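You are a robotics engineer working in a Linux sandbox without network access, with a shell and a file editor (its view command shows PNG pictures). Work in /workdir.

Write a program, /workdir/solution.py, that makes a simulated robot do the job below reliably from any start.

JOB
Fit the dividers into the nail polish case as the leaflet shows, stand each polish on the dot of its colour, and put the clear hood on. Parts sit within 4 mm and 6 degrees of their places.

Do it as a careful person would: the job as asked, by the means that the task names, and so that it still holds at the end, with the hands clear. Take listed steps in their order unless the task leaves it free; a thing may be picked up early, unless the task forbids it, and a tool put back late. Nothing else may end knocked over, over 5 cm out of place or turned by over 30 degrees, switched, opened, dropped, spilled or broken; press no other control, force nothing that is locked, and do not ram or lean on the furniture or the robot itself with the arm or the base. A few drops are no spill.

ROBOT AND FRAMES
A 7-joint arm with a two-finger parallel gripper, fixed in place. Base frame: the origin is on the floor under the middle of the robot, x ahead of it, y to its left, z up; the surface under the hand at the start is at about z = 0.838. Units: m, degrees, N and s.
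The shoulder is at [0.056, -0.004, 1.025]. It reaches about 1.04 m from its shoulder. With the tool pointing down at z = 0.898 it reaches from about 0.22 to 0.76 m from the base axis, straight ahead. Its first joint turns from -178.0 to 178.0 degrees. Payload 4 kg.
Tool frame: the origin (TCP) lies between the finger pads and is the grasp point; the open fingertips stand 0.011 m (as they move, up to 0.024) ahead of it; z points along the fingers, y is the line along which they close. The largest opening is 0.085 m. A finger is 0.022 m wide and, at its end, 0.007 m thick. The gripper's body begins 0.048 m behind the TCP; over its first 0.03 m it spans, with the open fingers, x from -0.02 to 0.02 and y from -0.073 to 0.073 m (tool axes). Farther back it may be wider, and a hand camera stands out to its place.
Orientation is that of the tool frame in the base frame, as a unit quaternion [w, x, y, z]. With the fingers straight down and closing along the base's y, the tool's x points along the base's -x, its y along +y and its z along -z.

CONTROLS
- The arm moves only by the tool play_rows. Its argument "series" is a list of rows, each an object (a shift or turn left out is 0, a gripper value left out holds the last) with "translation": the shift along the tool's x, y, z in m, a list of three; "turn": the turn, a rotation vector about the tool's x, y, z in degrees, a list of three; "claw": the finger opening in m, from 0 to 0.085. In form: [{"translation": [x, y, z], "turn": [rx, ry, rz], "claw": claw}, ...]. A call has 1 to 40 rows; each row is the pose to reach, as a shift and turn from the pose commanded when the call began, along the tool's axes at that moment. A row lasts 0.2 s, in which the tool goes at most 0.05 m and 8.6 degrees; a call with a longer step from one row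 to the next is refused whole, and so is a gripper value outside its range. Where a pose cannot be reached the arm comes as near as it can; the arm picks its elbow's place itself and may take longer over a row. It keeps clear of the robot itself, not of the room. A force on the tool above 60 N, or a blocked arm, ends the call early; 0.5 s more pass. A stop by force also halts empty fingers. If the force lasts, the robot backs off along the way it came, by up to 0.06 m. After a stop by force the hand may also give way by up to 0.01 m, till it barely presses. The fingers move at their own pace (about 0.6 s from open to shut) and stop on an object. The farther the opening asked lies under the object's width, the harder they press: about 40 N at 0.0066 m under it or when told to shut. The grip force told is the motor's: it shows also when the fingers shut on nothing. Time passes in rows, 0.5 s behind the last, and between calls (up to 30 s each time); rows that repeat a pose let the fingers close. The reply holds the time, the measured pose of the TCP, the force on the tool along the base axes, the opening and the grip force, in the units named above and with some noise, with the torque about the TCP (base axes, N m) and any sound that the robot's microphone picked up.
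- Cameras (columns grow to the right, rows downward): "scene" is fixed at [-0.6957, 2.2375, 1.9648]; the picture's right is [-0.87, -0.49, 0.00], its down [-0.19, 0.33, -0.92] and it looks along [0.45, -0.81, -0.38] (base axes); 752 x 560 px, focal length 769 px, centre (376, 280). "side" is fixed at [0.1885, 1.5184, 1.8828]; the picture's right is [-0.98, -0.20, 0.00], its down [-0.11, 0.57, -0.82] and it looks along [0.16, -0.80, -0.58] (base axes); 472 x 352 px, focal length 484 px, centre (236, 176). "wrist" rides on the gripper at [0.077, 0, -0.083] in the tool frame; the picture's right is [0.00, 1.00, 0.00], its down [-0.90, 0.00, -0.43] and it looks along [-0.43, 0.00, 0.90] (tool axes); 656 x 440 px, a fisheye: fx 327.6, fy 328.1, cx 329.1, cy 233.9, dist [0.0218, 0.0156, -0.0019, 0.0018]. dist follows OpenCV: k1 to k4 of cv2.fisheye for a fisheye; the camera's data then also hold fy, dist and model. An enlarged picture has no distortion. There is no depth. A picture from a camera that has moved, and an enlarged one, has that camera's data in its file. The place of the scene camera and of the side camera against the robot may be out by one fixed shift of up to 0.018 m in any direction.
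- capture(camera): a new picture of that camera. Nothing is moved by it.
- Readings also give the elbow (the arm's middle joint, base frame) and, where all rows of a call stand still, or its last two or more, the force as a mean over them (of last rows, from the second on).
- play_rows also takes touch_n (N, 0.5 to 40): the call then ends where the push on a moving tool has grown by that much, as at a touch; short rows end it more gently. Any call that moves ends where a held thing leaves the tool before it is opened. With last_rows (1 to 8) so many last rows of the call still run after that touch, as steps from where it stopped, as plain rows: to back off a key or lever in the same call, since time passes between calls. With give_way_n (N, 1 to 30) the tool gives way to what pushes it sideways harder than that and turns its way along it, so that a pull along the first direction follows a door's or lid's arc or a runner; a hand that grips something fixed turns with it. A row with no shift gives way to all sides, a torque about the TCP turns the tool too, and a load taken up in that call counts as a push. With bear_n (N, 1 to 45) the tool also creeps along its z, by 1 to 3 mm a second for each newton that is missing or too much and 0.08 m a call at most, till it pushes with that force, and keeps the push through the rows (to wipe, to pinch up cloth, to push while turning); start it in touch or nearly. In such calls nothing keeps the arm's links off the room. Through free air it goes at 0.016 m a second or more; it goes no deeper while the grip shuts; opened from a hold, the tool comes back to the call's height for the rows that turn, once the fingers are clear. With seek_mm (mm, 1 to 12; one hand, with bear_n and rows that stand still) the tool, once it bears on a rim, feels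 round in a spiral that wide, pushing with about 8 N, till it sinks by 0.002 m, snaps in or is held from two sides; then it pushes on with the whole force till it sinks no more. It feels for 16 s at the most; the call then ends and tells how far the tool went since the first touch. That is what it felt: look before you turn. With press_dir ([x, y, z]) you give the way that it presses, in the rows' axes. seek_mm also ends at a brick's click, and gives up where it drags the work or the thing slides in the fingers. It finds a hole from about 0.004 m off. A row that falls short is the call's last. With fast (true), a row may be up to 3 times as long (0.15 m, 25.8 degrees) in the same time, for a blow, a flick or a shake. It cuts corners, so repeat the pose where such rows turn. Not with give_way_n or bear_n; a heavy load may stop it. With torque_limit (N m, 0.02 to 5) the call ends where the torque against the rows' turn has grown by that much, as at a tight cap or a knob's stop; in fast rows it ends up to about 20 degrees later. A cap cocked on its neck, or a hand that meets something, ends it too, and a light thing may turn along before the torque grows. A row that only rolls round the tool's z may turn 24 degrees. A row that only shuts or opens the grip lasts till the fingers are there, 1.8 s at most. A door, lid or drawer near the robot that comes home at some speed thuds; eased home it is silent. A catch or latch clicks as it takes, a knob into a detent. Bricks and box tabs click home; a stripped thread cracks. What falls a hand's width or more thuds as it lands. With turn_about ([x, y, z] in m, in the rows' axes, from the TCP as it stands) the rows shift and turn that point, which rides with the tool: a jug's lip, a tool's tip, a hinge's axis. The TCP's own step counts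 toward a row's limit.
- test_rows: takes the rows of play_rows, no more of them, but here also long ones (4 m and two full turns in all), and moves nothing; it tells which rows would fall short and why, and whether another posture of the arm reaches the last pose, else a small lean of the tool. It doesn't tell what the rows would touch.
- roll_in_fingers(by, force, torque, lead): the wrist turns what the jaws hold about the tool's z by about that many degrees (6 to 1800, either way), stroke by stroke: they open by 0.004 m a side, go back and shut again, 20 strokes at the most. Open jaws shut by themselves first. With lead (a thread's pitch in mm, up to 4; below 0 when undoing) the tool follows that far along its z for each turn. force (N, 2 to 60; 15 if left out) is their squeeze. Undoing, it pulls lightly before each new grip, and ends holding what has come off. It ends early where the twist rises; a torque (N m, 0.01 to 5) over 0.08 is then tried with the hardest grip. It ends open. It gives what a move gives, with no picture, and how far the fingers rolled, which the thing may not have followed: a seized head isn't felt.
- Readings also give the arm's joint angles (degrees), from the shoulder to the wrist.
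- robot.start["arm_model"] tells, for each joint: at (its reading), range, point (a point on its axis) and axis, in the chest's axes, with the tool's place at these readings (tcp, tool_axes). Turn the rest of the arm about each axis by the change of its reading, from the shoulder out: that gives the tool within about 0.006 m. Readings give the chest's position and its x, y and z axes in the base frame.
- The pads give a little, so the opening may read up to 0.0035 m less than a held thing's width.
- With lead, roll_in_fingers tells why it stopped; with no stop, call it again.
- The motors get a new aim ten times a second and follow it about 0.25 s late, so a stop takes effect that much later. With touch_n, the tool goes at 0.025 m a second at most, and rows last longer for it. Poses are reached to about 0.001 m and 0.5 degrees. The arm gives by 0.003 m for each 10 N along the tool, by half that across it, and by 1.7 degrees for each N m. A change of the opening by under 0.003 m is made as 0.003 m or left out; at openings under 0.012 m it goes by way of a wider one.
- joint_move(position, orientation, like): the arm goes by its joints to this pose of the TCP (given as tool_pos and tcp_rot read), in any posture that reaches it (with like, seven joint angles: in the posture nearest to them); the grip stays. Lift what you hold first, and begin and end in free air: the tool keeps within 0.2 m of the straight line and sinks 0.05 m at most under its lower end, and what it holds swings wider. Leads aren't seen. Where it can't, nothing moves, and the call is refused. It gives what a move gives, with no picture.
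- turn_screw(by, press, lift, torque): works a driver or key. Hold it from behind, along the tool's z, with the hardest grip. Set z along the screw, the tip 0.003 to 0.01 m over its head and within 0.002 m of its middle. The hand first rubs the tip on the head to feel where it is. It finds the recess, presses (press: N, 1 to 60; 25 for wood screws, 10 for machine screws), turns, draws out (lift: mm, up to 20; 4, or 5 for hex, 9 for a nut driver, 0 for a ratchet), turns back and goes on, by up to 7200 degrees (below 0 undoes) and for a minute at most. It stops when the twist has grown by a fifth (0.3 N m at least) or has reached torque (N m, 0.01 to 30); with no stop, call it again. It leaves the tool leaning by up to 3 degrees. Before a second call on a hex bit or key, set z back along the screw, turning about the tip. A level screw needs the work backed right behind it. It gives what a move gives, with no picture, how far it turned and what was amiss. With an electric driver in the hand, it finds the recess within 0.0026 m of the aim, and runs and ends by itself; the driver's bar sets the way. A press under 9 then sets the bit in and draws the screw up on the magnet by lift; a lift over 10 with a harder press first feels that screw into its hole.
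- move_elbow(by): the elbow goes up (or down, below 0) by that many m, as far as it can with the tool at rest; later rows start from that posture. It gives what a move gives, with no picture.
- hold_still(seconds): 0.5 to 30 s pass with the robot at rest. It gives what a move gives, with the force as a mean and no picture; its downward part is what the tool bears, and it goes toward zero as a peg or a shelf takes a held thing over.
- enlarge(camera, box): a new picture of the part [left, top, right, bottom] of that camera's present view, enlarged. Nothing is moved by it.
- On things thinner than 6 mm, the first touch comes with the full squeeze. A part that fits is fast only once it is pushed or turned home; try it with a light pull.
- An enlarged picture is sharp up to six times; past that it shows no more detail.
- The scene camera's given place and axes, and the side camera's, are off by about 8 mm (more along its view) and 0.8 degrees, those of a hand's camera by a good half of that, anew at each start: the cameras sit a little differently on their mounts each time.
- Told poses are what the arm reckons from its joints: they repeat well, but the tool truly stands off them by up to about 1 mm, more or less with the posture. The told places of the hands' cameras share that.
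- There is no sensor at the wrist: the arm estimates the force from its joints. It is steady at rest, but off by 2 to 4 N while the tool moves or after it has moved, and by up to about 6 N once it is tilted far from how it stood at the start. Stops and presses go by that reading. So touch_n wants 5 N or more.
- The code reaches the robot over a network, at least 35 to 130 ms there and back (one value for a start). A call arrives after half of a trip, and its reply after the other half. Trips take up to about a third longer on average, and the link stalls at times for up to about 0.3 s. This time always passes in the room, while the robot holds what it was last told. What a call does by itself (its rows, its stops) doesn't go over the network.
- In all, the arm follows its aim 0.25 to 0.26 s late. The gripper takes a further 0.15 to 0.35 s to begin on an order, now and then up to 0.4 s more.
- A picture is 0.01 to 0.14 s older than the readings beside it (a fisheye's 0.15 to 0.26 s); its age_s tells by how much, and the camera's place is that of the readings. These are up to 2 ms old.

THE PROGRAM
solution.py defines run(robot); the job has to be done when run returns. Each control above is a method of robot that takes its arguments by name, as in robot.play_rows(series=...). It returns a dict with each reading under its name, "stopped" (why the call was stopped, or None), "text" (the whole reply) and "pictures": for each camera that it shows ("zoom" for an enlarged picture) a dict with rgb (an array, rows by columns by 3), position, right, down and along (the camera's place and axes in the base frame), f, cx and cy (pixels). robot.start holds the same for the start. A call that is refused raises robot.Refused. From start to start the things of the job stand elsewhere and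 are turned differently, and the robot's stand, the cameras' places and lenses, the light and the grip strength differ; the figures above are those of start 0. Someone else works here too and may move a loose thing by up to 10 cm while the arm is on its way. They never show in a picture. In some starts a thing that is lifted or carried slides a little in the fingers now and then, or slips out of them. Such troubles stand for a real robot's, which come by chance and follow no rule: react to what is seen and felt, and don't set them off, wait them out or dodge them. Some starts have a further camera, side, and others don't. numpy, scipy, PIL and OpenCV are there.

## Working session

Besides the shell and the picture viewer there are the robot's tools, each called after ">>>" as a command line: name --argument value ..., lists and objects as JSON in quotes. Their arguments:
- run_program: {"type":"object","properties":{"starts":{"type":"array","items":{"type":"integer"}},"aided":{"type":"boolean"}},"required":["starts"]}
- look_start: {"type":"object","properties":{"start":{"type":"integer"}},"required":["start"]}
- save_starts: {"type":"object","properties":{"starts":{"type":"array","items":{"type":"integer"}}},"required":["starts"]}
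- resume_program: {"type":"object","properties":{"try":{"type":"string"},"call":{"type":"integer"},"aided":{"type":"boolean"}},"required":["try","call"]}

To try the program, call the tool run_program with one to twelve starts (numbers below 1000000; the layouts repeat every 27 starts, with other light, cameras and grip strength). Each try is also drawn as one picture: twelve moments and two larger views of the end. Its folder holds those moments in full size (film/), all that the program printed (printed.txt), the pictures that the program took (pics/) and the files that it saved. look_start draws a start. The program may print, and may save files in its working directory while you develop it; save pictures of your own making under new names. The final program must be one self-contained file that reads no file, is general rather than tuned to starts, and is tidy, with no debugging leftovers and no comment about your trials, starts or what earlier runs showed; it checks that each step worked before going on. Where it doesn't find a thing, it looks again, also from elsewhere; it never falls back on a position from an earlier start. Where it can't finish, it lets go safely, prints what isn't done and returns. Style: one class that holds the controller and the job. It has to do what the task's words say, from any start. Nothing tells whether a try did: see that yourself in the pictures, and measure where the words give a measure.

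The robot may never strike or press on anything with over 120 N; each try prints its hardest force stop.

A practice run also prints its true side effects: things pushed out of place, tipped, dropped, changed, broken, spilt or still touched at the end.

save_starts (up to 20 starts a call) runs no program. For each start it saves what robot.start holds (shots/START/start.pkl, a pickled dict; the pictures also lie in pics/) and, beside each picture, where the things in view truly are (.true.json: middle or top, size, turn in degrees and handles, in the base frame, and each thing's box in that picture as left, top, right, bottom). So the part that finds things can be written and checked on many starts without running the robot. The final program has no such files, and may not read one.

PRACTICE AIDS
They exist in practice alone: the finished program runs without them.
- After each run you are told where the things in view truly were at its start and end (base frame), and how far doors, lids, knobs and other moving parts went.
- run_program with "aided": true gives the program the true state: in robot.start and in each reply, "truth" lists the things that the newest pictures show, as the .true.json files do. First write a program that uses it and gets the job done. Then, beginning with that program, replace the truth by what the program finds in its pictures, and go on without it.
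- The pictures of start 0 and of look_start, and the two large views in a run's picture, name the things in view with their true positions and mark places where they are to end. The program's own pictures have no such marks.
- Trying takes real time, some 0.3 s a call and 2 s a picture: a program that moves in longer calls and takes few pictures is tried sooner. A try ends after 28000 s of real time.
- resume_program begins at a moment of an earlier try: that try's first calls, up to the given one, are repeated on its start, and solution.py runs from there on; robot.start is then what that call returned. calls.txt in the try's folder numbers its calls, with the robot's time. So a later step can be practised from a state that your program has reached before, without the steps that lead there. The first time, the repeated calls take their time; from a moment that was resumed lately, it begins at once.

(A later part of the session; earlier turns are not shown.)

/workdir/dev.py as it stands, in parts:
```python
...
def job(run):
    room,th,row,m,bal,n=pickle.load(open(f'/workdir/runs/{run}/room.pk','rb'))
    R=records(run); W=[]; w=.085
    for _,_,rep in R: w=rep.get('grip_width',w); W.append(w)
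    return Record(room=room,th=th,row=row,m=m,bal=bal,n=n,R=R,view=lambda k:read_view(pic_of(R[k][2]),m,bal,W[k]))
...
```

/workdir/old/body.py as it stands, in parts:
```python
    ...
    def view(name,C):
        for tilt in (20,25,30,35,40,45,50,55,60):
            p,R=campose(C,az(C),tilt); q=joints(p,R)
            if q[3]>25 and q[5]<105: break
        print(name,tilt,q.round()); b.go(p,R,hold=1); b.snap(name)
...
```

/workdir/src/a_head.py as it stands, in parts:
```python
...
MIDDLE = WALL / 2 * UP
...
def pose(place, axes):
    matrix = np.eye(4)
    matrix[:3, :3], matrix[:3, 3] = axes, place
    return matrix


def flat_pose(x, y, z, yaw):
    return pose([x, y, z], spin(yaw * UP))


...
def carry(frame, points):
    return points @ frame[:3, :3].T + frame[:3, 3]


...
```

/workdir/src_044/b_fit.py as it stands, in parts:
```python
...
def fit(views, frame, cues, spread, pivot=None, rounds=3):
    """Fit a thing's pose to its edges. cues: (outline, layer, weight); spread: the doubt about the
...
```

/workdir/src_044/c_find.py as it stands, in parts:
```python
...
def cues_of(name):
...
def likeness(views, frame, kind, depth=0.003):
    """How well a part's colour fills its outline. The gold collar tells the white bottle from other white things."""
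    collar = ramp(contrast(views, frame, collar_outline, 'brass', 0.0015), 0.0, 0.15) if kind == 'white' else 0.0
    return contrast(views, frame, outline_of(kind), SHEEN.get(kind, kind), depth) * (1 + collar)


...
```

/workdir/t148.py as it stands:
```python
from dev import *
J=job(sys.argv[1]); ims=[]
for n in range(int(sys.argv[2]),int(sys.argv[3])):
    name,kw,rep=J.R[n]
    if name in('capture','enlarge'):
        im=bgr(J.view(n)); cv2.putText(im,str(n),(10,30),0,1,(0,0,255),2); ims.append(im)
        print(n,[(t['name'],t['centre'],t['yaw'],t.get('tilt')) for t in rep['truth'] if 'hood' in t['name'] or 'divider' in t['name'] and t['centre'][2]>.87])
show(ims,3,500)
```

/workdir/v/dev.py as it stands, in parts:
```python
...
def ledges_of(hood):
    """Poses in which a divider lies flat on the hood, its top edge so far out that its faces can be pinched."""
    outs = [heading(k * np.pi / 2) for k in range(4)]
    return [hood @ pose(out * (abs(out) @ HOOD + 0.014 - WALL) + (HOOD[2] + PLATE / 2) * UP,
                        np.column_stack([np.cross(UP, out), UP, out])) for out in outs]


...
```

View /workdir/v/m.png

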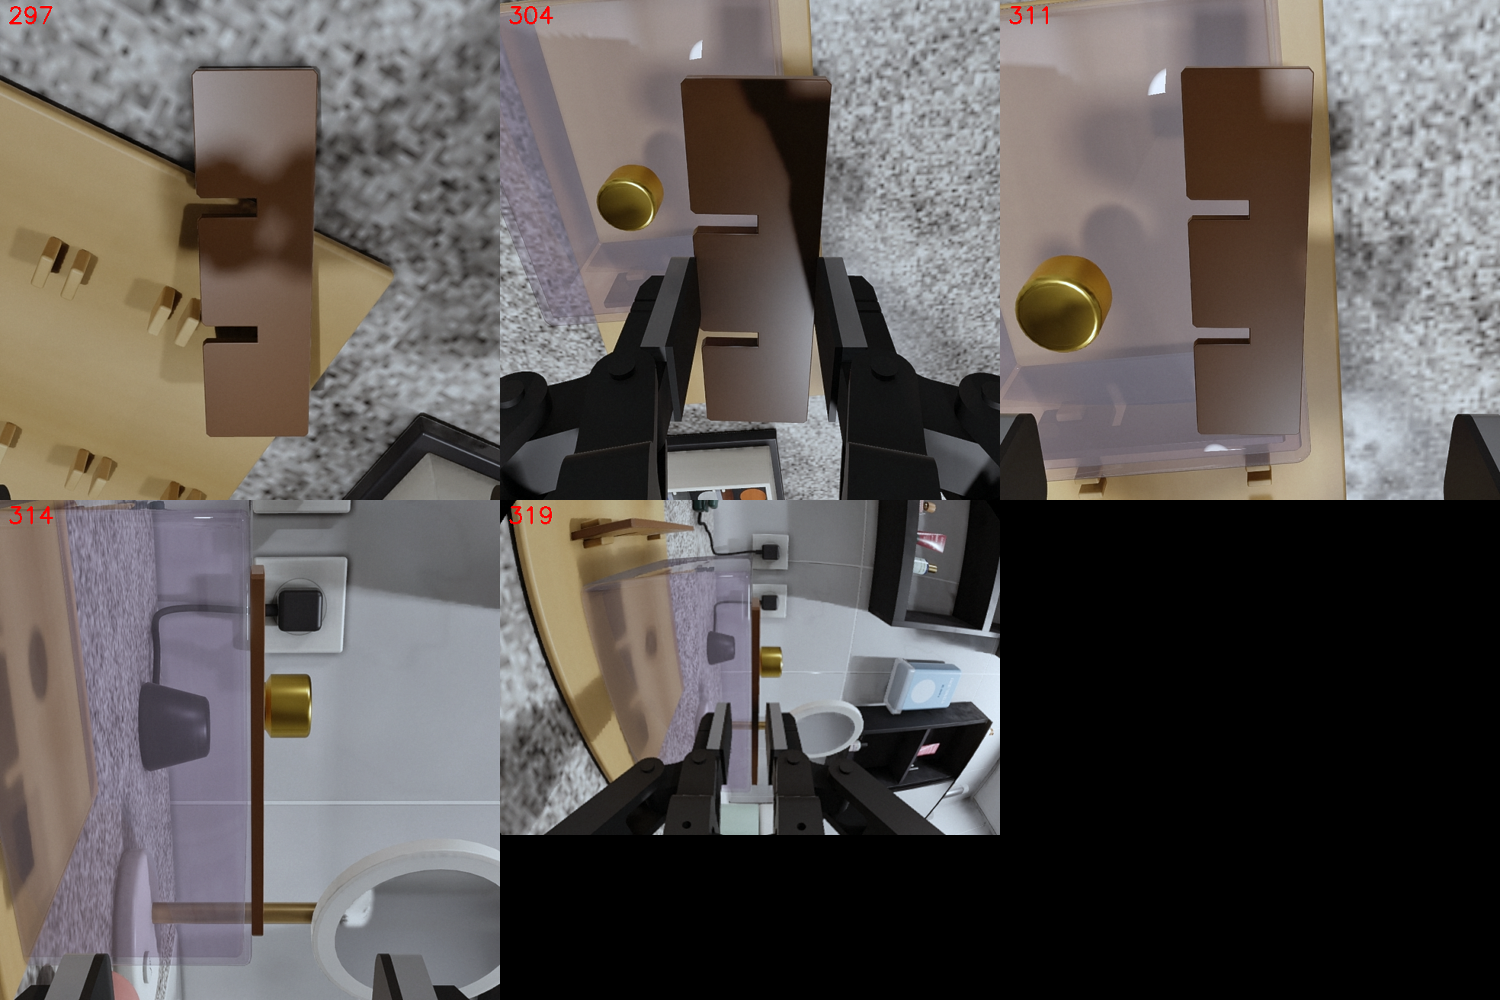

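```bash
cd /workdir && awk -F'[][]' '$2>=283 && $2<=290' runs/046_start213/log.txt | cut -c1-230; OMP_NUM_THREADS=1 python3 t148.py 046_start213 278 296; sed -n '/^def find_fallen/,/^def [a-z_]*(.*$/p' src/c_find.py | head -80; grep -n "^def " src/c_find.py src/b_fit.py
```

```text
[283] near brown 1 [0.523 0.301 0.855] 0.6651 [533.  290.3 846.2] yaw -138.2 tilt [-35.  -32.4]
[283] SHOVE brown 1 [573.7 359.1 887.6] yaw -48.2 tilt [-0.  0.] [-0.097 -0.087  0.   ] 1.0
[283]   route 1.0 17
[284]    play 18 [573.7 359.1 977.6] err [ 0.1 -0.5 -0.5] 0.3 F [-0.1, -1.4, 1.5] w 0.0 31.1 q [ 39  48  11  45  -8  87 -79]  
[285]    play 5 [573.7 359.1 937.6] err [ 0.2 -1.  -0.5] 0.3 F [-0.5, -0.2, 2.0] w 0.0 31.3 q [ 39  49  10  51  -8  81 -79]  
[286]    play 11 [573.7 359.1 886.6] err [ 0.3 -0.6  0. ] 0.3 F [0.6, 0.5, 2.4] w 0.0 30.7 q [ 39  51  10  56  -8  73 -78]  
[287]    play 27 [476.9 272.3 886.6] err [0.5 1.1 0. ] 0.3 F [3.4, 1.9, 2.7] w 0.0 31.4 q [ 40  34  12  90  -8  56 -74]  
[288]    play 2 [480.  275.2 886.6] err [ 0.2 -0.   0. ] 0.0 F [-0.2, -0.5, 0.8] w 0.0 31.4 q [ 40  35  12  89  -8  57 -74]  
[289]    play 10 [480.  275.2 976.6] err [-0.6 -0.2 -0.3] 0.1 F [0.4, 0.2, 0.0] w 0.0 31.7 q [ 41  29  13  81  -7  70 -76]  
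[289]   route 1.0 18
[290]    play 19 [ 324.4  267.5 1165.7] err [-0.3  0.3 -0.8] 0.3 F [-1.6, 0.3, -0.4] w 0.0853 0.1 q [42 -6 -2 94  0 72  1]  
279 [('clear hood', [0.655, 0.146, 0.898], -48.0, 0)]
281 [('clear hood', [0.655, 0.146, 0.898], -48.0, 0)]
283 [('clear hood', [0.655, 0.146, 0.898], -48.0, 0)]
291 [('clear hood', [0.645, 0.143, 0.898], -42.0, 0)]
293 [('clear hood', [0.645, 0.143, 0.898], -42.0, 0)]
295 [('clear hood', [0.645, 0.143, 0.898], -42.0, 0)]
def find_fallen(views, kind, centre, reach, others, retries=40):
    """The best (score, pose) of a divider or bottle in any pose near the centre, also upright in a cell of the case.
    It has to rest on the counter, a board, the rack or one of the other things."""
    twins = {name: frame for name, frame in others.items() if kind_of(name) == kind}
    masked = [hidden(view, twins, 0.003) for view in views]
    balls, widest_gap, in_cells = thing_balls(kind), 0.025 if kind in LENGTH else 0.013, []

    def colour_of(frame):
        """A divider's flat face may lose its colour in a glare, so that its best views count most."""
        if kind not in LENGTH:
            return likeness(masked, frame, kind, 0.002)
        return 1.1 * np.sqrt(np.mean([max(likeness([view], frame, kind, 0.002), 0.0) ** 2 for view in masked]))

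    def judged(frame, spreads=([3, 3, 3, 7, 4, 3], [1, 1, 1, 2, 1, 1])):
        for spread in spreads:
            frame, support = fit(views, frame, cues_of(kind), spread, frame @ pose(MIDDLE, np.eye(3)))
        points = carry(frame, balls[:, :3])
        distances = [points[:, 2] - COUNTER] + [distance_to(*other, points) for other in others.items()]
        gap = np.min(distances - balls[:, 3])
        return support * colour_of(frame) * ramp(gap, -0.01, -0.005) * ramp(gap, widest_gap + 0.005, widest_gap), frame

    def flipped(frame):
        return nudged(frame, [0, 0, WALL, np.pi, 0, 0]) if kind in LENGTH else frame

    def shaken(frame, by):
        frame = flipped(frame) if by[7] > 0.4 else frame
        return shifted(nudged(frame, by[:6] * [0.006, 0.002, 0.002, 0.2, 0.08, 0.02]), 0.008 * by[6] * UP)

    guesses = guess_fallen(masked, kind, centre, reach)
    if kind in LENGTH:
        guesses += [flipped(guess) for guess in guesses]
        guesses += [frame for _, frame in find_dividers(masked, kind, centre, reach, 2)]
    else:
        guesses += [frame for _, frame in find_polish(masked, kind, centre, reach, others)[:2]]
        if np.linalg.norm(others['case'][:2, 3] - centre[:2]) < reach:
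            in_cells = [judged(others['case'] @ seat_of(cell), [[3, 3, 0.05, 0.01, 0.01, 0.01]]) for cell in DOTS]
    found = [(1.5 * score, frame) for score, frame in in_cells] + [judged(guess) for guess in guesses]
    return improved(found, judged, shaken, retries)


def find_leaning_hood(views, guess):
src/c_find.py:5:def ranked(found):
src/c_find.py:10:def patch(half, count, middle=(0.0, 0.0)):
src/c_find.py:15:def border(half, count=5):
src/c_find.py:20:def outline_of(name):
src/c_find.py:26:def cues_of(name):
src/c_find.py:35:def edge_on_cues(kind):
src/c_find.py:43:def likeness(views, frame, kind, depth=0.003):
src/c_find.py:49:def nearest_views(views, point, count):
src/c_find.py:54:def fit_case(views, frame, seated, turn=1.0):
src/c_find.py:64:def find_case(views, centre, reach, seated=()):
src/c_find.py:76:def find_row(views, case):
src/c_find.py:85:def fit_hood(views, frame, spreads):
src/c_find.py:91:def find_hood(views, centre, reach):
src/c_find.py:104:def find_dividers(views, kind, centre, reach, count):
src/c_find.py:119:def lying_polish(middle, angle, ground=COUNTER):
src/c_find.py:124:def settled(kind, frame):
src/c_find.py:140:def has_fallen(name, frame):
src/c_find.py:145:def doubt_about(name, frame):
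src/c_find.py:156:def circle(radius, count=8):
src/c_find.py:160:def polish_at(views, colour, spot, ground):
src/c_find.py:185:def find_polish(views, colour, centre, reach, others, ground=COUNTER + 0.004):
src/c_find.py:201:def painted(view, kind, points):
src/c_find.py:207:def overlap(views, kind, middles, axes):
src/c_find.py:220:def guess_fallen(views, kind, centre, reach):
src/c_find.py:246:def improved(found, judged, shaken, retries):
src/c_find.py:255:def find_fallen(views, kind, centre, reach, others, retries=40):
src/c_find.py:295:def find_leaning_hood(views, guess):
src/c_find.py:309:def short_edges(view, name, pixel, tangent, normal):
src/c_find.py:317:def slid_divider(view, kind, frame, pivot):
src/c_find.py:347:def find_held(view, name, frame, width):
src/b_fit.py:7:def line(start, end, out, spacing=0.008):
src/b_fit.py:14:def ring(centre, radius, count):
src/b_fit.py:19:def frame_lines(half, z, inset=0.004, sign=1):
src/b_fit.py:25:def box_edges(low, high, eye, creases=True, spacing=0.008):
src/b_fit.py:42:def behind(points, eye, z):
src/b_fit.py:47:def past_bottles(edges, eye, seated, profiles=(CAP,)):
src/b_fit.py:55:def dots_outline(eye, seated=()):
src/b_fit.py:65:def rim_outline(eye):
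src/b_fit.py:70:def base_outline(eye):
src/b_fit.py:76:def case_outline(eye):
src/b_fit.py:80:def divider_outline(eye, kind):
src/b_fit.py:94:def divider_ends(eye, kind):
src/b_fit.py:106:def hood_outline(eye):
src/b_fit.py:110:def turned_outline(eye, profile, spacing=0.006):
src/b_fit.py:126:def covered(points, eye, profile, margin):
src/b_fit.py:135:def polish_outline(eye):
src/b_fit.py:140:def collar_outline(eye):
src/b_fit.py:148:def knob_outline(eye):
src/b_fit.py:154:def eye_of(view, frame):
src/b_fit.py:158:def edge_probe(view, frame, outline):
src/b_fit.py:170:def edge_strength(view, name, pixels, tangents, normals, span):
src/b_fit.py:181:def nearest_edges(strength, expected, window):
src/b_fit.py:193:def fit(views, frame, cues, spread, pivot=None, rounds=3):
src/b_fit.py:243:def contrast(views, frame, outline, name, depth=0.003):
src/b_fit.py:255:def balance_by_floor(views, case):
src/b_fit.py:261:def calibrate(views, case, mount):
```

View /workdir/v/m.png

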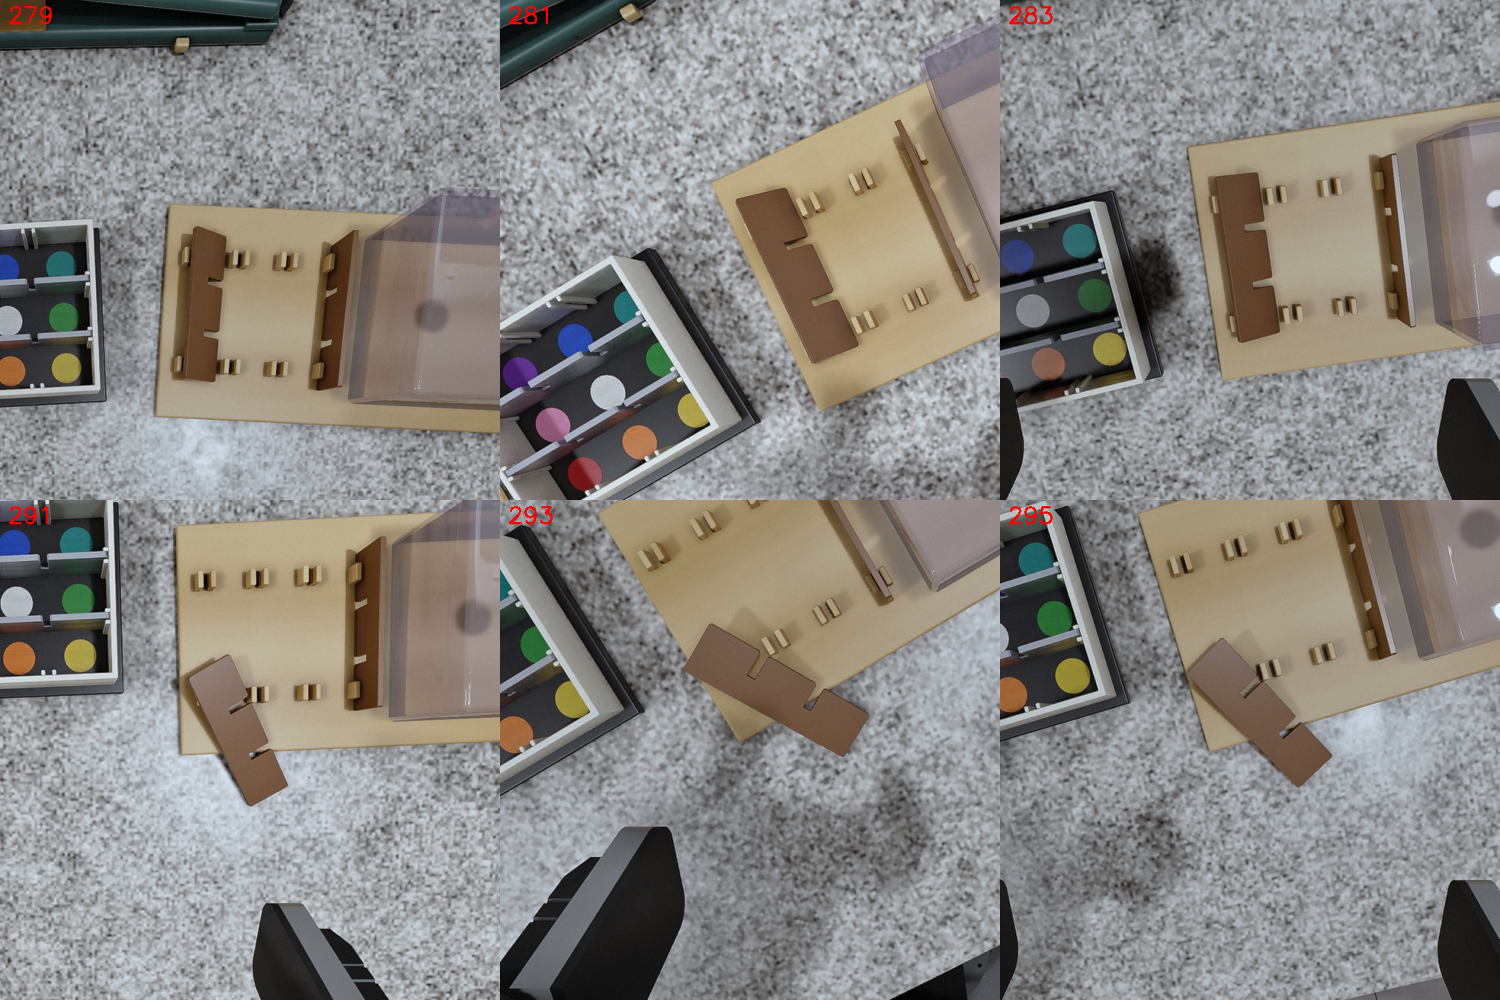

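```bash
cd /workdir && sed -n 85,155p src/c_find.py; sed -n 201,254p src/c_find.py; sed -n 295,308p src/c_find.py; OMP_NUM_THREADS=1 python3 t148.py 046_start213 378 385
```

```text
def fit_hood(views, frame, spreads):
    for spread in spreads:
        frame, support = fit(views, frame, cues_of('hood'), spread, nudged(frame, [0, 0, KNOB_TOP, 0, 0, 0]))
    return support * ramp(contrast(views, frame, knob_outline, 'brass', 0.002), -0.3, 0.3), frame


def find_hood(views, centre, reach):
    top, knob = COUNTER + 0.004 + HOOD[2], COUNTER + KNOB_TOP - 0.002
    pattern = [('brass', knob, patch((0.006, 0.006), (3, 3)), 0.6), ('brass', knob, border((0.025, 0.025), 3), -0.6),
               ('tint', top, border(HOOD[:2] - 0.006, 6), 2.0), ('tint', top, border(HOOD[:2] + 0.008, 6), -1.5),
               ('tint', top, patch((0.04, 0.04), (2, 2)), 0.5)]
    found = []
    for _, x, y, yaw in scan(views, pattern, centre, reach, np.radians(np.arange(0, 180, 3)), 5, 0.003):
        near = nearest_views(views, np.array([x, y, top]), 3)
        found.append(ranked(fit_hood(near, flat_pose(x, y, COUNTER + 0.004, yaw + turn), [[4, 4, 4, 0.3, 0.3, 3]])
                            for turn in (0, np.pi / 2))[0])
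    return ranked(found)


def find_dividers(views, kind, centre, reach, count):
    half = LENGTH[kind] / 2
    pattern = [(kind, BOARD + height, patch((half - 0.004, 0), (12, 1)), 0.5) for height in (0.02, 0.03)]
    pattern += [(kind, BOARD + 0.032, patch((half - 0.004, 0.014), (8, 2)), -0.8),
                (kind, BOARD + 0.03, patch((half + 0.006, 0), (2, 1)), -0.2)]
    found = []
    for _, x, y, yaw in scan(views, pattern, centre, reach, np.radians(np.arange(0, 180, 2)), count):
        near = nearest_views(views, np.array([x, y, BOARD]), 3)
        around = carry(flat_pose(x, y, 0, yaw), ring(np.zeros(3), 0.03, 12)[:, :3])
        ground = BOARD if plan_map(near, 'wood', around, BOARD).mean() > 0.15 else COUNTER
        frame, support = fit(near, flat_pose(x, y, ground, yaw), cues_of(kind), [4, 3, 0.5, 2, 0.1, 2])
        found.append((support * ramp(contrast(near, frame, outline_of(kind), kind, 0.002), -0.1, 0.4), frame))
    return ranked(found)


def lying_polish(middle, angle, ground=COUNTER):
    """The pose of a bottle that lies with its body's middle at this place, its cap toward the angle."""
    return pose(level(middle, ground + 0.0147) - MIDDLE[2] * heading(angle), along(heading(angle)))


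def settled(kind, frame):
    """A part's pose made exact where it nearly rests on the counter, a board or the case's floor."""
    middle = carry(frame, MIDDLE)
    for ground in (COUNTER, BOARD, FLOOR):
        if kind in LENGTH:
            if abs(frame[2, 1]) > 0.99 and abs(middle[2] - PLATE / 2 - ground) < 0.0025:
                long_side, face = heading(azimuth(frame[:3, 0])), np.sign(frame[2, 1]) * UP
                axes = np.column_stack([long_side, face, np.cross(long_side, face)])
                return pose(level(middle, ground + PLATE / 2) - axes @ MIDDLE, axes)
        elif tilt_of(frame) < 6 and abs(frame[2, 3] - ground) < 0.0039:
            return flat_pose(*(middle + 0.02 * frame[:3, 2])[:2], ground, 0.0)
        elif abs(tilt_of(frame) - 90) < 7 and abs(middle[2] - 0.0147 - ground) < 0.004:
            return lying_polish(middle, azimuth(frame[:3, 2]), ground)
    return frame if kind in LENGTH else pose(frame[:3, 3], along(frame[:3, 2]))


def has_fallen(name, frame):
    """Whether a part is a divider that stands neither in the rack, nor in the case, nor on the counter."""
    return kind_of(name) in LENGTH and (tilt_of(frame) > 3 or frame[2, 3] > FLOOR + 0.002)


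def doubt_about(name, frame):
    """How far a resting part may be from its known pose, in mm and degrees along and about its own axes."""
    if has_fallen(name, frame):
        return [1.5, 0.5, 1.5, 0.05, 1.5, 0.05] if abs(frame[2, 1]) > 0.9999 else [1.5, 1.5, 1.5, 3, 1.5, 1.5]
    if name not in DOTS:
        return [3, 3, 0.3, 0.1, 0.1, 2] if name == 'hood' else [0.7, 2, 0.05, 1, 0.05, 1.5]
    if tilt_of(frame) < 1:
        return [3, 3, 0.05, 0.01, 0.01, 0.01]
    return [3, 0.3, 4, 0.3, 5, 0.01] if abs(tilt_of(frame) - 90) < 0.1 else [2, 2, 2, 4, 4, 0.01]


def painted(view, kind, points):
    """Above 0 where the view shows a fallen part's colour at the points, below 0 where it shows another."""
    pixels = project(view, points)
    return (sample(layer(view, SHEEN.get(kind, kind)), pixels) - 0.35) * sample(view.clear, pixels)


def overlap(views, kind, middles, axes):
    """For each pose of a part: how much of its silhouette lies on its colour, less how much does not."""
    total = 0.0
    for low, high, radius in solids(kind):
        size = high - low + 1.7 * radius
        spans = [np.linspace(-0.5, 0.5, 2 * min(int(side / 0.012), 8) + 3)[1::2] * side for side in size]
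        points = middles[:, None] + ((low + high) / 2 - MIDDLE + corners(*spans)) @ np.swapaxes(axes, 1, 2)
        for view in views:
            area = abs(np.einsum('nij,ni->nj', axes, unit(view.place - middles))) @ (size.prod() / size)
            total += np.sqrt(area) * painted(view, kind, points).mean(1)
    return total


def guess_fallen(views, kind, centre, reach):
    """Rough poses, the best first, of a divider or bottle that may lie any way round near the centre."""
    random = np.random.default_rng(0)
    middles = level(centre, COUNTER) + random.uniform([-reach, -reach, 0.0], [reach, reach, 0.09], (30000, 3))
    paint = sum(painted(view, kind, middles) + 0.35 for view in views) * random.uniform(0.6, 1, len(middles))
    middles = middles[np.argsort(-paint)[:1500]].repeat(4, 0)
    angles = random.uniform(-np.pi, np.pi, (len(middles), 3)) * [1, 0.1 if kind in LENGTH else 0.5, 1]
    axes = Rotation.from_euler('ZYX', angles).as_matrix()
    merit = overlap(views, kind, middles, axes)
    for step, count in zip(0.8 ** np.arange(12), [80] * 3 + [30] * 9):
        parents = np.argsort(-merit)[:count].repeat(30)
        sway = step * random.standard_normal((len(parents), 6)) * random.uniform(0, 1, (len(parents), 1))
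        sway[::30] = 0
        middles = middles[parents] + 0.012 * sway[:, :3]
        turns = sway[:, 3:] * ([0.7, 0.25, 0.25] if kind in LENGTH else 0.7)
        axes = axes[parents] @ Rotation.from_rotvec(turns).as_matrix()
        merit = overlap(views, kind, middles, axes) - (middles[:, 2] < COUNTER)
        best = 30 * np.arange(count) + merit.reshape(count, 30).argmax(1)
        middles, axes, merit = middles[best], axes[best], merit[best]
    kept = []
    for k in np.argsort(-merit):
        if all(np.linalg.norm(middles[k] - middles[other]) > 0.008 for other in kept):
            kept.append(k)
    return [pose(middles[k] - axes[k] @ MIDDLE, axes[k]) for k in kept[:4]]


def improved(found, judged, shaken, retries):
    """The best (score, pose) after more fits that start from the best poses so far, shaken at random."""
    random = np.random.default_rng(0)
    for _ in range(retries):
        _, frame = ranked(found)[random.integers(min(len(found), 3))]
        found.append(judged(shaken(frame, random.standard_normal(8))))
    return ranked(found)[0]


def find_leaning_hood(views, guess):
    """The best (score, pose) of the hood near a guess, also where it leans on something."""
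    knob = pose(KNOB_TOP * UP, np.eye(3))

    def judged(frame):
        return fit_hood(views, frame, [[5, 5, 6, 4, 4, 4], [1.5, 1.5, 2, 1, 1, 1]])

    def shaken(frame, by):
        return nudged(frame @ knob, by[:6] * [0.008, 0.008, 0.015, 0.15, 0.15, 0.1]) @ np.linalg.inv(knob)

    found = [judged(nudged(guess, [0, 0, lift, 0, 0, turn])) for lift in (0.0, 0.03) for turn in (0.0, np.pi / 2)]
    return improved(found, judged, shaken, 60)


379 [('short brown divider', [0.617, 0.112, 0.93], 132.0, 90), ('clear hood', [0.652, 0.149, 0.898], -43.0, 0)]
382 [('short brown divider', [0.617, 0.112, 0.93], 132.0, 90), ('clear hood', [0.652, 0.149, 0.898], -43.0, 0)]
384 [('short brown divider', [0.617, 0.112, 0.93], 132.0, 90), ('clear hood', [0.652, 0.149, 0.898], -43.0, 0)]
```

View /workdir/v/m.png

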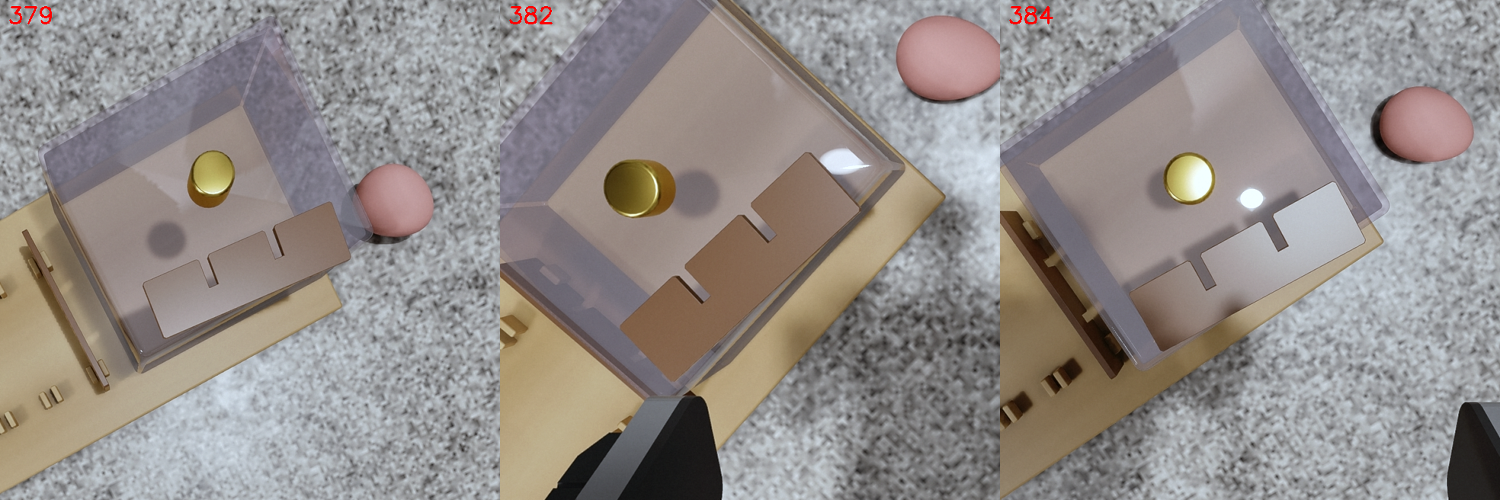

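```bash
cd /workdir && cat > t149.py <<'EOF'
from dev import *
J=job('046_start213'); V=[J.view(n) for n in (379,382,384)]
hood=flat_pose(.6528,.1506,.8438,np.radians(136.9))
for L in ledges_of(hood):
    f=L
    for spread in ([5,2,6,1,4,1],[3, 3, 3, 7, 4, 3], [1, 1, 1, 2, 1, 1]):
        f,s=fit(V,f,cues_of('brown'),spread,f@pose(MIDDLE,np.eye(3)))
        print('   ',round(s,2),(carry(f,MIDDLE)*1e3).round(1),end='')
    print([round(likeness([v],f,'brown',.002),2) for v in V])
EOF
OMP_NUM_THREADS=1 python3 t149.py; sed -n 20,48p src/c_find.py; sed -n 154,254p src/b_fit.py; grep -n "SHEEN" src/*.py; grep -n "'tan'" -A3 src/a_head.py
```

```text
    0.44 [579.6 207.6 927.1]    0.43 [579.6 207.6 927.4]    0.43 [579.5 207.5 927.4][0.08, -0.38, 0.01]
    0.73 [616.9 113.  928.7]    0.73 [616.7 113.2 929.2]    0.73 [616.7 113.2 929.2][0.22, 0.45, 0.11]
    0.2 [707.8  98.4 927.3]    0.19 [707.4  98.3 927.5]    0.19 [707.5  98.3 927.5][-0.02, -0.01, -0.21]
    0.19 [697.7 194.1 928.6]    0.2 [698.3 194.4 929. ]    0.23 [698.4 194.4 928.7][0.0, 0.0, -0.3]
def outline_of(name):
    if name in DOTS:
        return polish_outline
    return hood_outline if name == 'hood' else lambda eye: divider_outline(eye, name)


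def cues_of(name):
    outline = outline_of(name)
    if name in DOTS:
        return [(outline, name, 1.0), (outline, 'edges', 0.6)] + [(collar_outline, 'edges', 1.0)] * (name == 'white')
    if name == 'hood':
        return [(outline, 'tint', 1.0), (outline, 'edges', 0.4), (knob_outline, 'edges', 0.6)]
    return [(outline, 'edges', 1.0)]


def edge_on_cues(kind):
    """Cues to a divider that is seen edge-on.
    A brown one's far end shows by its colour, a grey one's near end by its lightness."""
    end, name = (2, 'brown') if kind == 'brown' else (0, 'light')
    return [(outline_of(kind), 'edges', 0.3), (lambda eye: divider_ends(eye, kind), 'edges', 5.0),
            (lambda eye: divider_ends(eye, kind)[[end]], name, 5.0)]


def likeness(views, frame, kind, depth=0.003):
    """How well a part's colour fills its outline. The gold collar tells the white bottle from other white things."""
    collar = ramp(contrast(views, frame, collar_outline, 'brass', 0.0015), 0.0, 0.15) if kind == 'white' else 0.0
    return contrast(views, frame, outline_of(kind), SHEEN.get(kind, kind), depth) * (1 + collar)


def eye_of(view, frame):
    return (view.place - frame[:3, 3]) @ frame[:3, :3]


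def edge_probe(view, frame, outline):
    """The outline's points that the view shows, with their pixels, tangents and outward normals."""
    edges = outline(eye_of(view, frame))
    pixels, ahead, outside = project(view, carry(frame, np.stack(
        [edges[:, :3], edges[:, :3] + edges[:, 3:6], edges[:, :3] + 0.001 * edges[:, 6:]])))
    tangents = ahead - pixels
    normals = unit(tangents[:, ::-1] * [1, -1])
    normals *= np.where(np.sum(normals * (outside - pixels), 1) < 0, -1, 1)[:, None]
    seen = (sample(view.clear, pixels) > 0.99) & (np.linalg.norm(tangents, axis=1) > 0.7)
    return edges[seen, :3], pixels[seen], tangents[seen], normals[seen]


def edge_strength(view, name, pixels, tangents, normals, span):
    """How strong an edge crosses each normal, pixel by pixel from -span to span."""
    steps = np.arange(-span - 1, span + 2)
    spots = (pixels[:, None, None] + steps[:, None, None] * normals[:, None, None]
             + np.linspace(-1, 1, 5)[:, None] * tangents[:, None, None])
    values = sample(layer(view, name), spots).mean(2)
    drop = values[:, :-2] - values[:, 2:]
    strength = np.linalg.norm(drop, axis=2) if drop.ndim == 3 else np.maximum(drop, 0)
    return strength * (sample(view.clear, spots[:, :, 2]) > 0.99)[:, 1:-1]


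def nearest_edges(strength, expected, window):
    """The offset and strength of the best edge near each expected offset."""
    span, rows = strength.shape[1] // 2, np.arange(len(strength))
    offsets = np.arange(-span, span + 1)
    crest = np.zeros_like(strength)
    crest[:, 1:-1] = strength[:, 1:-1] * (strength[:, 1:-1] >= np.maximum(strength[:, :-2], strength[:, 2:]))
    near = np.exp(-0.5 * ((offsets - expected[:, None]) / np.reshape(window, (-1, 1))) ** 2)
    k = np.clip(np.argmax(np.sqrt(crest) * near, 1), 1, 2 * span - 1)
    before, top, after = strength[rows, k - 1], crest[rows, k], strength[rows, k + 1]
    return k - span + np.clip(0.5 * (before - after) / np.minimum(before - 2 * top + after, -1e-6), -1, 1), top


def fit(views, frame, cues, spread, pivot=None, rounds=3):
    """Fit a thing's pose to its edges. cues: (outline, layer, weight); spread: the doubt about the
    pose, three shifts in mm and three turns in degrees, in its own axes or the pivot's. Gives the
    pose and, from 0 to 1, how well its edges are borne out."""
    offset_of_pivot = np.eye(4) if pivot is None else np.linalg.inv(frame) @ pivot

    def changed(by):
        return nudged(frame @ offset_of_pivot, by) @ np.linalg.inv(offset_of_pivot)

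    spread = np.array(spread, float) * np.repeat([1e-3, np.pi / 180], 3)
    random, total, support = np.random.default_rng(0), np.zeros(6), 0.0
    for stage in range(rounds):
        reach = 0.3 ** stage
        rows = []
        for view in views:
            for outline, name, weight in cues:
                points, pixels, tangents, normals = edge_probe(view, frame, outline)
                if not len(points):
                    continue
                moved = np.stack([carry(changed(1e-4 * way), points) for way in np.eye(6)])
                slope = np.sum((project(view, moved) - pixels) * normals, 2).T * spread * 1e4
                scale = view.fx * 1e-3 / np.linalg.norm(carry(frame, points) - view.place, axis=1)
                rows.append((view, name, pixels, tangents, normals, slope, scale, np.full(len(points), weight)))
        if not rows:
            return frame, 0.0
        slope, scale, weight = (np.concatenate([row[k] for row in rows]) for k in (5, 6, 7))
        span = int(np.clip(2.5 * reach * np.linalg.norm(slope, axis=1).max(), 8, 120))
        strength = np.vstack([edge_strength(*row[:5], span) for row in rows])
        typical = max(np.median(strength.max(1)), 0.04)
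        merit = (strength / (strength + typical) * weight[:, None]).astype(np.float32)

        change, index = np.zeros(6), np.arange(len(slope))
        for width in reach * np.array([1.0, 0.5, 0.25, 0.1])[stage:]:
            smooth = ndimage.gaussian_filter1d(merit, max(0.7, 0.15 * width * np.median(np.linalg.norm(slope, axis=1))))
            trials = change + width * random.standard_normal((1200, 6)) * random.uniform(0, 1.3, (1200, 1))
            at = np.clip(np.round(trials @ slope.T).astype(int) + span, 0, 2 * span)
            change = trials[np.argmax(smooth[index, at].sum(1) / weight.sum() - 0.004 * ((total + trials) ** 2).sum(1))]

        window = np.maximum(1.2, 0.5 * scale)
        for _ in range(4):
            offset, top = nearest_edges(strength, slope @ change, window)
            sure = top / (top + 0.5 * typical)
            trust = weight * sure / (1 + ((offset - slope @ change) / (0.6 * window)) ** 2) ** 2 / window ** 2
            change = np.linalg.solve(slope.T * trust @ slope + np.eye(6), slope.T @ (trust * offset) - total)
        borne = ramp(abs(offset - slope @ change), 1.6 * window, 0.8 * window) * ramp(top, 0.02, 0.08)
        support = float(np.sum(weight * borne) / (weight.sum() + 5))
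        frame, total = changed(change * spread), total + change
    return frame, support


def contrast(views, frame, outline, name, depth=0.003):
    """How much more of a layer lies just inside the outline than just outside it."""
    inside, outside, count = 0.0, 0.0, 8.0
    for view in views:
        edges = outline(eye_of(view, frame))
        pixels = project(view, carry(frame, edges[:, :3] + np.reshape([-depth, depth], (2, 1, 1)) * unit(edges[:, 6:])))
        seen = sample(view.clear, pixels).min(0)
        values = sample(layer(view, name), pixels) * seen
        inside, outside, count = inside + values[0].sum(), outside + values[1].sum(), count + seen.sum()
    return float((inside - outside) / count)


src/a_head.py:42:SHEEN = {'grey': 'slate', 'brown': 'tan'}
src/c_find.py:46:    return contrast(views, frame, outline_of(kind), SHEEN.get(kind, kind), depth) * (1 + collar)
src/c_find.py:204:    return (sample(layer(view, SHEEN.get(kind, kind)), pixels) - 0.35) * sample(view.clear, pixels)
42:SHEEN = {'grey': 'slate', 'brown': 'tan'}
43-# Red, green and blue against the counter's: the case's floor, and the bright surfaces that may burn out in a picture.
44-FLOOR_COLOUR = np.array([0.46, 0.47, 0.508])
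45-BRIGHT = np.array([[1.1, 1.1, 1.1], [1.03, 0.95, 0.77], [1.03, 0.92, 0.66], [1.03, 0.6, 0.18], [1.23, 0.88, 0.46],
--
247:    if name == 'tan':
248-        red, green, blue = cv2.split(blur(log_of(view), 1.5))
249-        glaring = (ramp(red - green, 0.015, 0.04) * ramp(red - 2 * green + blue, 0.0, 0.02)
250-                   * ramp(red + green - 2 * blue, -0.02, 0.02) * ramp(saturation, 0.35, 0.3))
```

```bash
cd /workdir && grep -v "   play\|  route\|candidate\|inspected\|search case\|case again\|SEAT\|again grey" runs/046_start217/log.txt | cut -c1-200 | sed -n 1,75p
```

```text
[6] case 0.0 0.1895 [470.  345.8 850. ] yaw -130.3 tilt [ 0. -0.]
[8] case 45.0 0.8714 [398.7 382.  850. ] yaw -36.2 tilt [ 0. -0.]
[27] mount [-0.69 -4.01 10.92] [ 0.53 -0.04  0.07] [402.1 384.9 849.9] yaw -36.2 tilt [0. 0.] row [428.4 408.6 838. ] yaw -48.0 tilt [0. 0.]
[27] BALANCE [181. 178. 174.]
[29]    straighten [90. 25. -2. 56.  1. 80. -0.]
[42]    straighten [ 1. 12.  1. 74. -0. 74.  1.]
[57] hood 0.6826 [669.3 148.7 845.8] yaw 134.7 tilt [0.1 0. ]
[57] grey [0.96, 0.81]
[57] brown [0.76, 0.69, 0.09]
[63] PLAN grey 1 seat m24.4 e2.04 w4 lean 0>0 q7 11>-84 [0.    0.    0.075]
[72] in hand grey 1 0.8923 d[-0.3  0.1  0.9] r[ 0.  -0.1  0.1] [401.  410.7 923.7] yaw -36.2 tilt [ 0.1 -0. ]
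[76] lowered -0.0006
[84] PLAN grey 2 seat m24.4 e2.04 w4 lean 1>0 q7 14>-84 [0.    0.    0.075]
[89] FUSE grey 2 12
[92] LOST grey 2 [505.1 306.3 957.9] yaw 24.5 tilt [0.6 0.5] None
[92] TROUBLE the grey 2 part slipped out of the fingers 
[108]    straighten [ 1. 12.  1. 74. -0. 74.  0.]
[123] hood 0.643 [669.1 148.8 846. ] yaw 134.7 tilt [ 0.1 -0. ]
[133] grey [0.29]
[139] stray grey 2 [(0.02, array([0.368, 0.38 , 0.879])), (0.24, array([0.545, 0.274, 0.863])), (0.3, array([0.546, 0.274, 0.858]))]
[145] near grey 2 [0.534 0.286 0.859] 0.5866 [545.6 273.6 860.7] yaw -135.6 tilt [-41. -40.]
[145] PLAN grey 2 [636.1 116.  930. ] yaw -45.3 tilt [ 40.3 -40.7] m29.3 e3.00 w34 lean 2>0 q7 11>124 [-0.004  0.001  0.12 ]
[153] LOST grey 2 [ 555.6  251.8 1007.8] yaw 63.1 tilt [ 0.1 -0.1] stopped in row 5: the held thing left the tool; the commanded pose is now the measured one
[153] TROUBLE the grey 2 part slipped out of the fingers 
[183] hood 0.6294 [669.  148.8 846. ] yaw 134.5 tilt [ 0. -0.]
[193] grey [0.11]
[205] stray grey 2 [(0.02, array([0.35 , 0.731, 0.853])), (0.25, array([0.557, 0.261, 0.862])), (0.3, array([0.557, 0.26 , 0.86 ]))]
[211] near grey 2 [0.543 0.271 0.86 ] 0.6039 [556.8 260.4 859.7] yaw -127.5 tilt [-34.9 -45.4]
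[211] PLAN grey 2 [635.9 116.1 930. ] yaw -45.5 tilt [ 40.2 -40.8] m24.3 e0.71 w34 lean 2>0 q7 20>121 [-0.005  0.     0.12 ]
[220] in hand grey 2 0.8948 d[0.  0.2 0.7] r[-0.  -0.3 -0.1] [ 635.6  115.7 1004.3] yaw 134.3 tilt [ 40. -41.]
[223] lowered 0.0
[227] PLAN grey 2 seat m16.6 e1.09 w4 lean 90>0 q7 -87>-84 [-0.085 -0.084 -0.   ]
[239] LOST grey 2 [436.7 287.8 962.9] yaw 6.7 tilt [-0.   0.1] stopped in row 28: the held thing left the tool; the commanded pose is now the measured one
[239] TROUBLE the grey 2 part slipped out of the fingers 
[255]    straighten [ 2. 13.  1. 74. -1. 74.  1.]
[270] hood 0.6477 [669.4 148.7 845.8] yaw 134.7 tilt [ 0.1 -0. ]
[280] grey [0.08]
[286] stray grey 2 [(0.02, array([0.351, 0.73 , 0.848])), (0.26, array([0.451, 0.255, 0.855])), (0.28, array([0.452, 0.255, 0.854]))]
[292] near grey 2 [0.458 0.239 0.853] 0.5349 [451.4 254.5 853. ] yaw 20.3 tilt [53.6 20.2]
[292] PLAN grey 2 [636.3 115.8 929.8] yaw -45.3 tilt [ 40.3 -40.7] m29.9 e2.97 w34 lean 10>0 q7 -9>-55 [-0.017 -0.012  0.118]
[301] in hand grey 2 0.8699 d[-0.2 -0.1  0.3] r[ 0.  -0.1  0.1] [ 636.   116.1 1004.3] yaw 134.7 tilt [ 40.3 -40.7]
[304] lowered -0.0
[308] PLAN grey 2 seat m15.0 e0.86 w4 lean 90>0 q7 -88>-84 [-0.085 -0.084 -0.   ]
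[319] in hand grey 2 0.8025 d[-0.9  0.1  0.7] r[-0.  -0.1 -0. ] [377.1 379.3 924.2] yaw -36.2 tilt [0.3 0.1]
[323] lowered -0.0004
[331] PLAN brown 1 seat m23.4 e1.19 w4 lean 1>0 q7 19>7 [0.    0.    0.075]
[333] again brown 1 0.9154 1.0 d[-0.  -0.2  0. ] r[ 0.   0.  -0.1] [571.5 246.7 845.9] yaw 44.7 tilt [0.6 0.6]
[336] FUSE brown 1 10
[338] LOST brown 1 [571.6 245.9 956.6] yaw 44.7 tilt [-0.7 -0.7] None
[338] TROUBLE the brown 1 part slipped out of the fingers 
[368] hood 0.6395 [669.  148.7 846.2] yaw 134.8 tilt [0.1 0. ]
[378] brown [0.08, 0.08, 0.05]
[384] stray brown 1 [(0.01, array([0.277, 0.563, 0.877])), (0.18, array([0.584, 0.233, 0.884])), (0.54, array([0.57 , 0.247, 0.858]))]
[390] near brown 1 [0.582 0.235 0.86 ] 0.5352 [569.6 246.5 859.2] yaw 45.1 tilt [40.4 40.5]
[390] SHOVE brown 1 [635.7 288.8 884.6] yaw -44.9 tilt [-0.  0.] [-0.092 -0.092 -0.   ] 0.502
[402] near brown 1 [0.49  0.143 0.86 ] 0.6158 [554.2 230.8 857.4] yaw 46.8 tilt [39.2 41.8]
[402] TROUBLE the fingers cannot get at the brown 1 part 
[432] hood 0.6624 [669.2 148.9 845.6] yaw 134.9 tilt [ 0.1 -0. ]
[442] brown [0.08, 0.08]
[448] stray brown 1 [(0.04, array([0.343, 0.372, 0.878])), (0.43, array([0.554, 0.231, 0.852])), (0.55, array([0.554, 0.231, 0.854]))]
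[454] near brown 1 [0.567 0.22  0.856] 0.5795 [554.5 230.8 857. ] yaw 46.8 tilt [39.2 41.7]
[454] TROUBLE the fingers cannot get at the brown 1 part 
[470]    straighten [ 1. 12.  0. 74. -0. 73.  1.]
[485] hood 0.6869 [668.9 148.6 845.8] yaw 134.9 tilt [ 0.1 -0. ]
[495] brown [0.09, 0.08, 0.05]
[501] stray brown 1 [(0.02, array([0.294, 0.549, 0.872])), (0.47, array([0.554, 0.231, 0.852])), (0.54, array([0.554, 0.231, 0.855]))]
[507] near brown 1 [0.567 0.22  0.856] 0.575 [554.1 230.7 856. ] yaw -133.1 tilt [38.  42.3]
[507] TROUBLE the fingers cannot get at the brown 1 part 
[537] hood 0.6567 [669.  148.6 845.8] yaw 134.7 tilt [ 0.1 -0. ]
[547] brown [0.09, 0.09]
[553] stray brown 1 [(0.01, array([0.255, 0.595, 0.837])), (0.41, array([0.555, 0.23 , 0.851])), (0.53, array([0.554, 0.231, 0.855]))]
[559] near brown 1 [0.567 0.219 0.856] 0.567 [554.3 230.7 856.2] yaw -133.2 tilt [38.1 42.2]
[559] TROUBLE the fingers cannot get at the brown 1 part 
[589] hood 0.645 [669.  148.7 846.1] yaw 134.9 tilt [ 0.1 -0. ]
[599] brown [0.09, 0.08]
```

```bash
cd /workdir && awk -F'[][]' '$2>=390 && $2<=397' runs/046_start217/log.txt | cut -c1-260; OMP_NUM_THREADS=1 python3 t148.py 046_start217 385 403
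```

```text
[390] near brown 1 [0.582 0.235 0.86 ] 0.5352 [569.6 246.5 859.2] yaw 45.1 tilt [40.4 40.5]
[390] SHOVE brown 1 [635.7 288.8 884.6] yaw -44.9 tilt [-0.  0.] [-0.092 -0.092 -0.   ] 0.502
[390]   route 0.98 16
[391]    play 17 [635.7 288.8 974.6] err [-0.2 -0.3 -0.8] 0.2 F [0.1, -1.3, -1.1] w 0.0 28.2 q [ 31  52  14  39 -10  90 -67]  
[392]    play 5 [635.7 288.8 934.6] err [-0.5 -0.5  0.1] 0.2 F [0.3, -0.1, -0.6] w 0.0 28.3 q [ 31  52  13  46 -10  83 -66]  
[393]    play 11 [635.7 288.8 883.6] err [-0.4 -0.3 -0.2] 0.4 F [0.1, 0.3, 0.5] w 0.0 28.3 q [ 32  54  13  51 -11  76 -66]  
[394]    play 27 [543.8 196.6 883.5] err [0.2 0.3 2.2] 0.2 F [0.8, 0.6, 3.5] w 0.0 28.1 q [ 30  37  13  85  -9  59 -60]  
[395]    play 2 [546.7 199.5 884.1] err [-1.5 -1.7  1.7] 0.4 F [-2.9, -1.1, 5.7] w 0.0 25.0 q [ 30  38  13  84  -9  60 -60]  
[396]    play 10 [546.3 199.1 974.5] err [ 0.3  0.1 -0.5] 0.1 F [0.2, -0.3, -1.8] w 0.0 28.1 q [ 30  33  14  76  -8  73 -61]  
[396]   route 1.0 16
[397]    play 17 [ 373.3  195.9 1165.7] err [ 0.   0.2 -1. ] 0.1 F [0.5, -0.9, -2.2] w 0.0852 0.0 q [33 -7  1 94  0 72  0]  
386 [('clear hood', [0.669, 0.148, 0.898], -45.0, 0)]
388 [('clear hood', [0.669, 0.148, 0.898], -45.0, 0)]
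390 [('clear hood', [0.669, 0.148, 0.898], -45.0, 0)]
398 [('clear hood', [0.669, 0.148, 0.898], -45.0, 0)]
400 [('clear hood', [0.669, 0.148, 0.898], -45.0, 0)]
402 [('clear hood', [0.669, 0.148, 0.898], -45.0, 0)]
```

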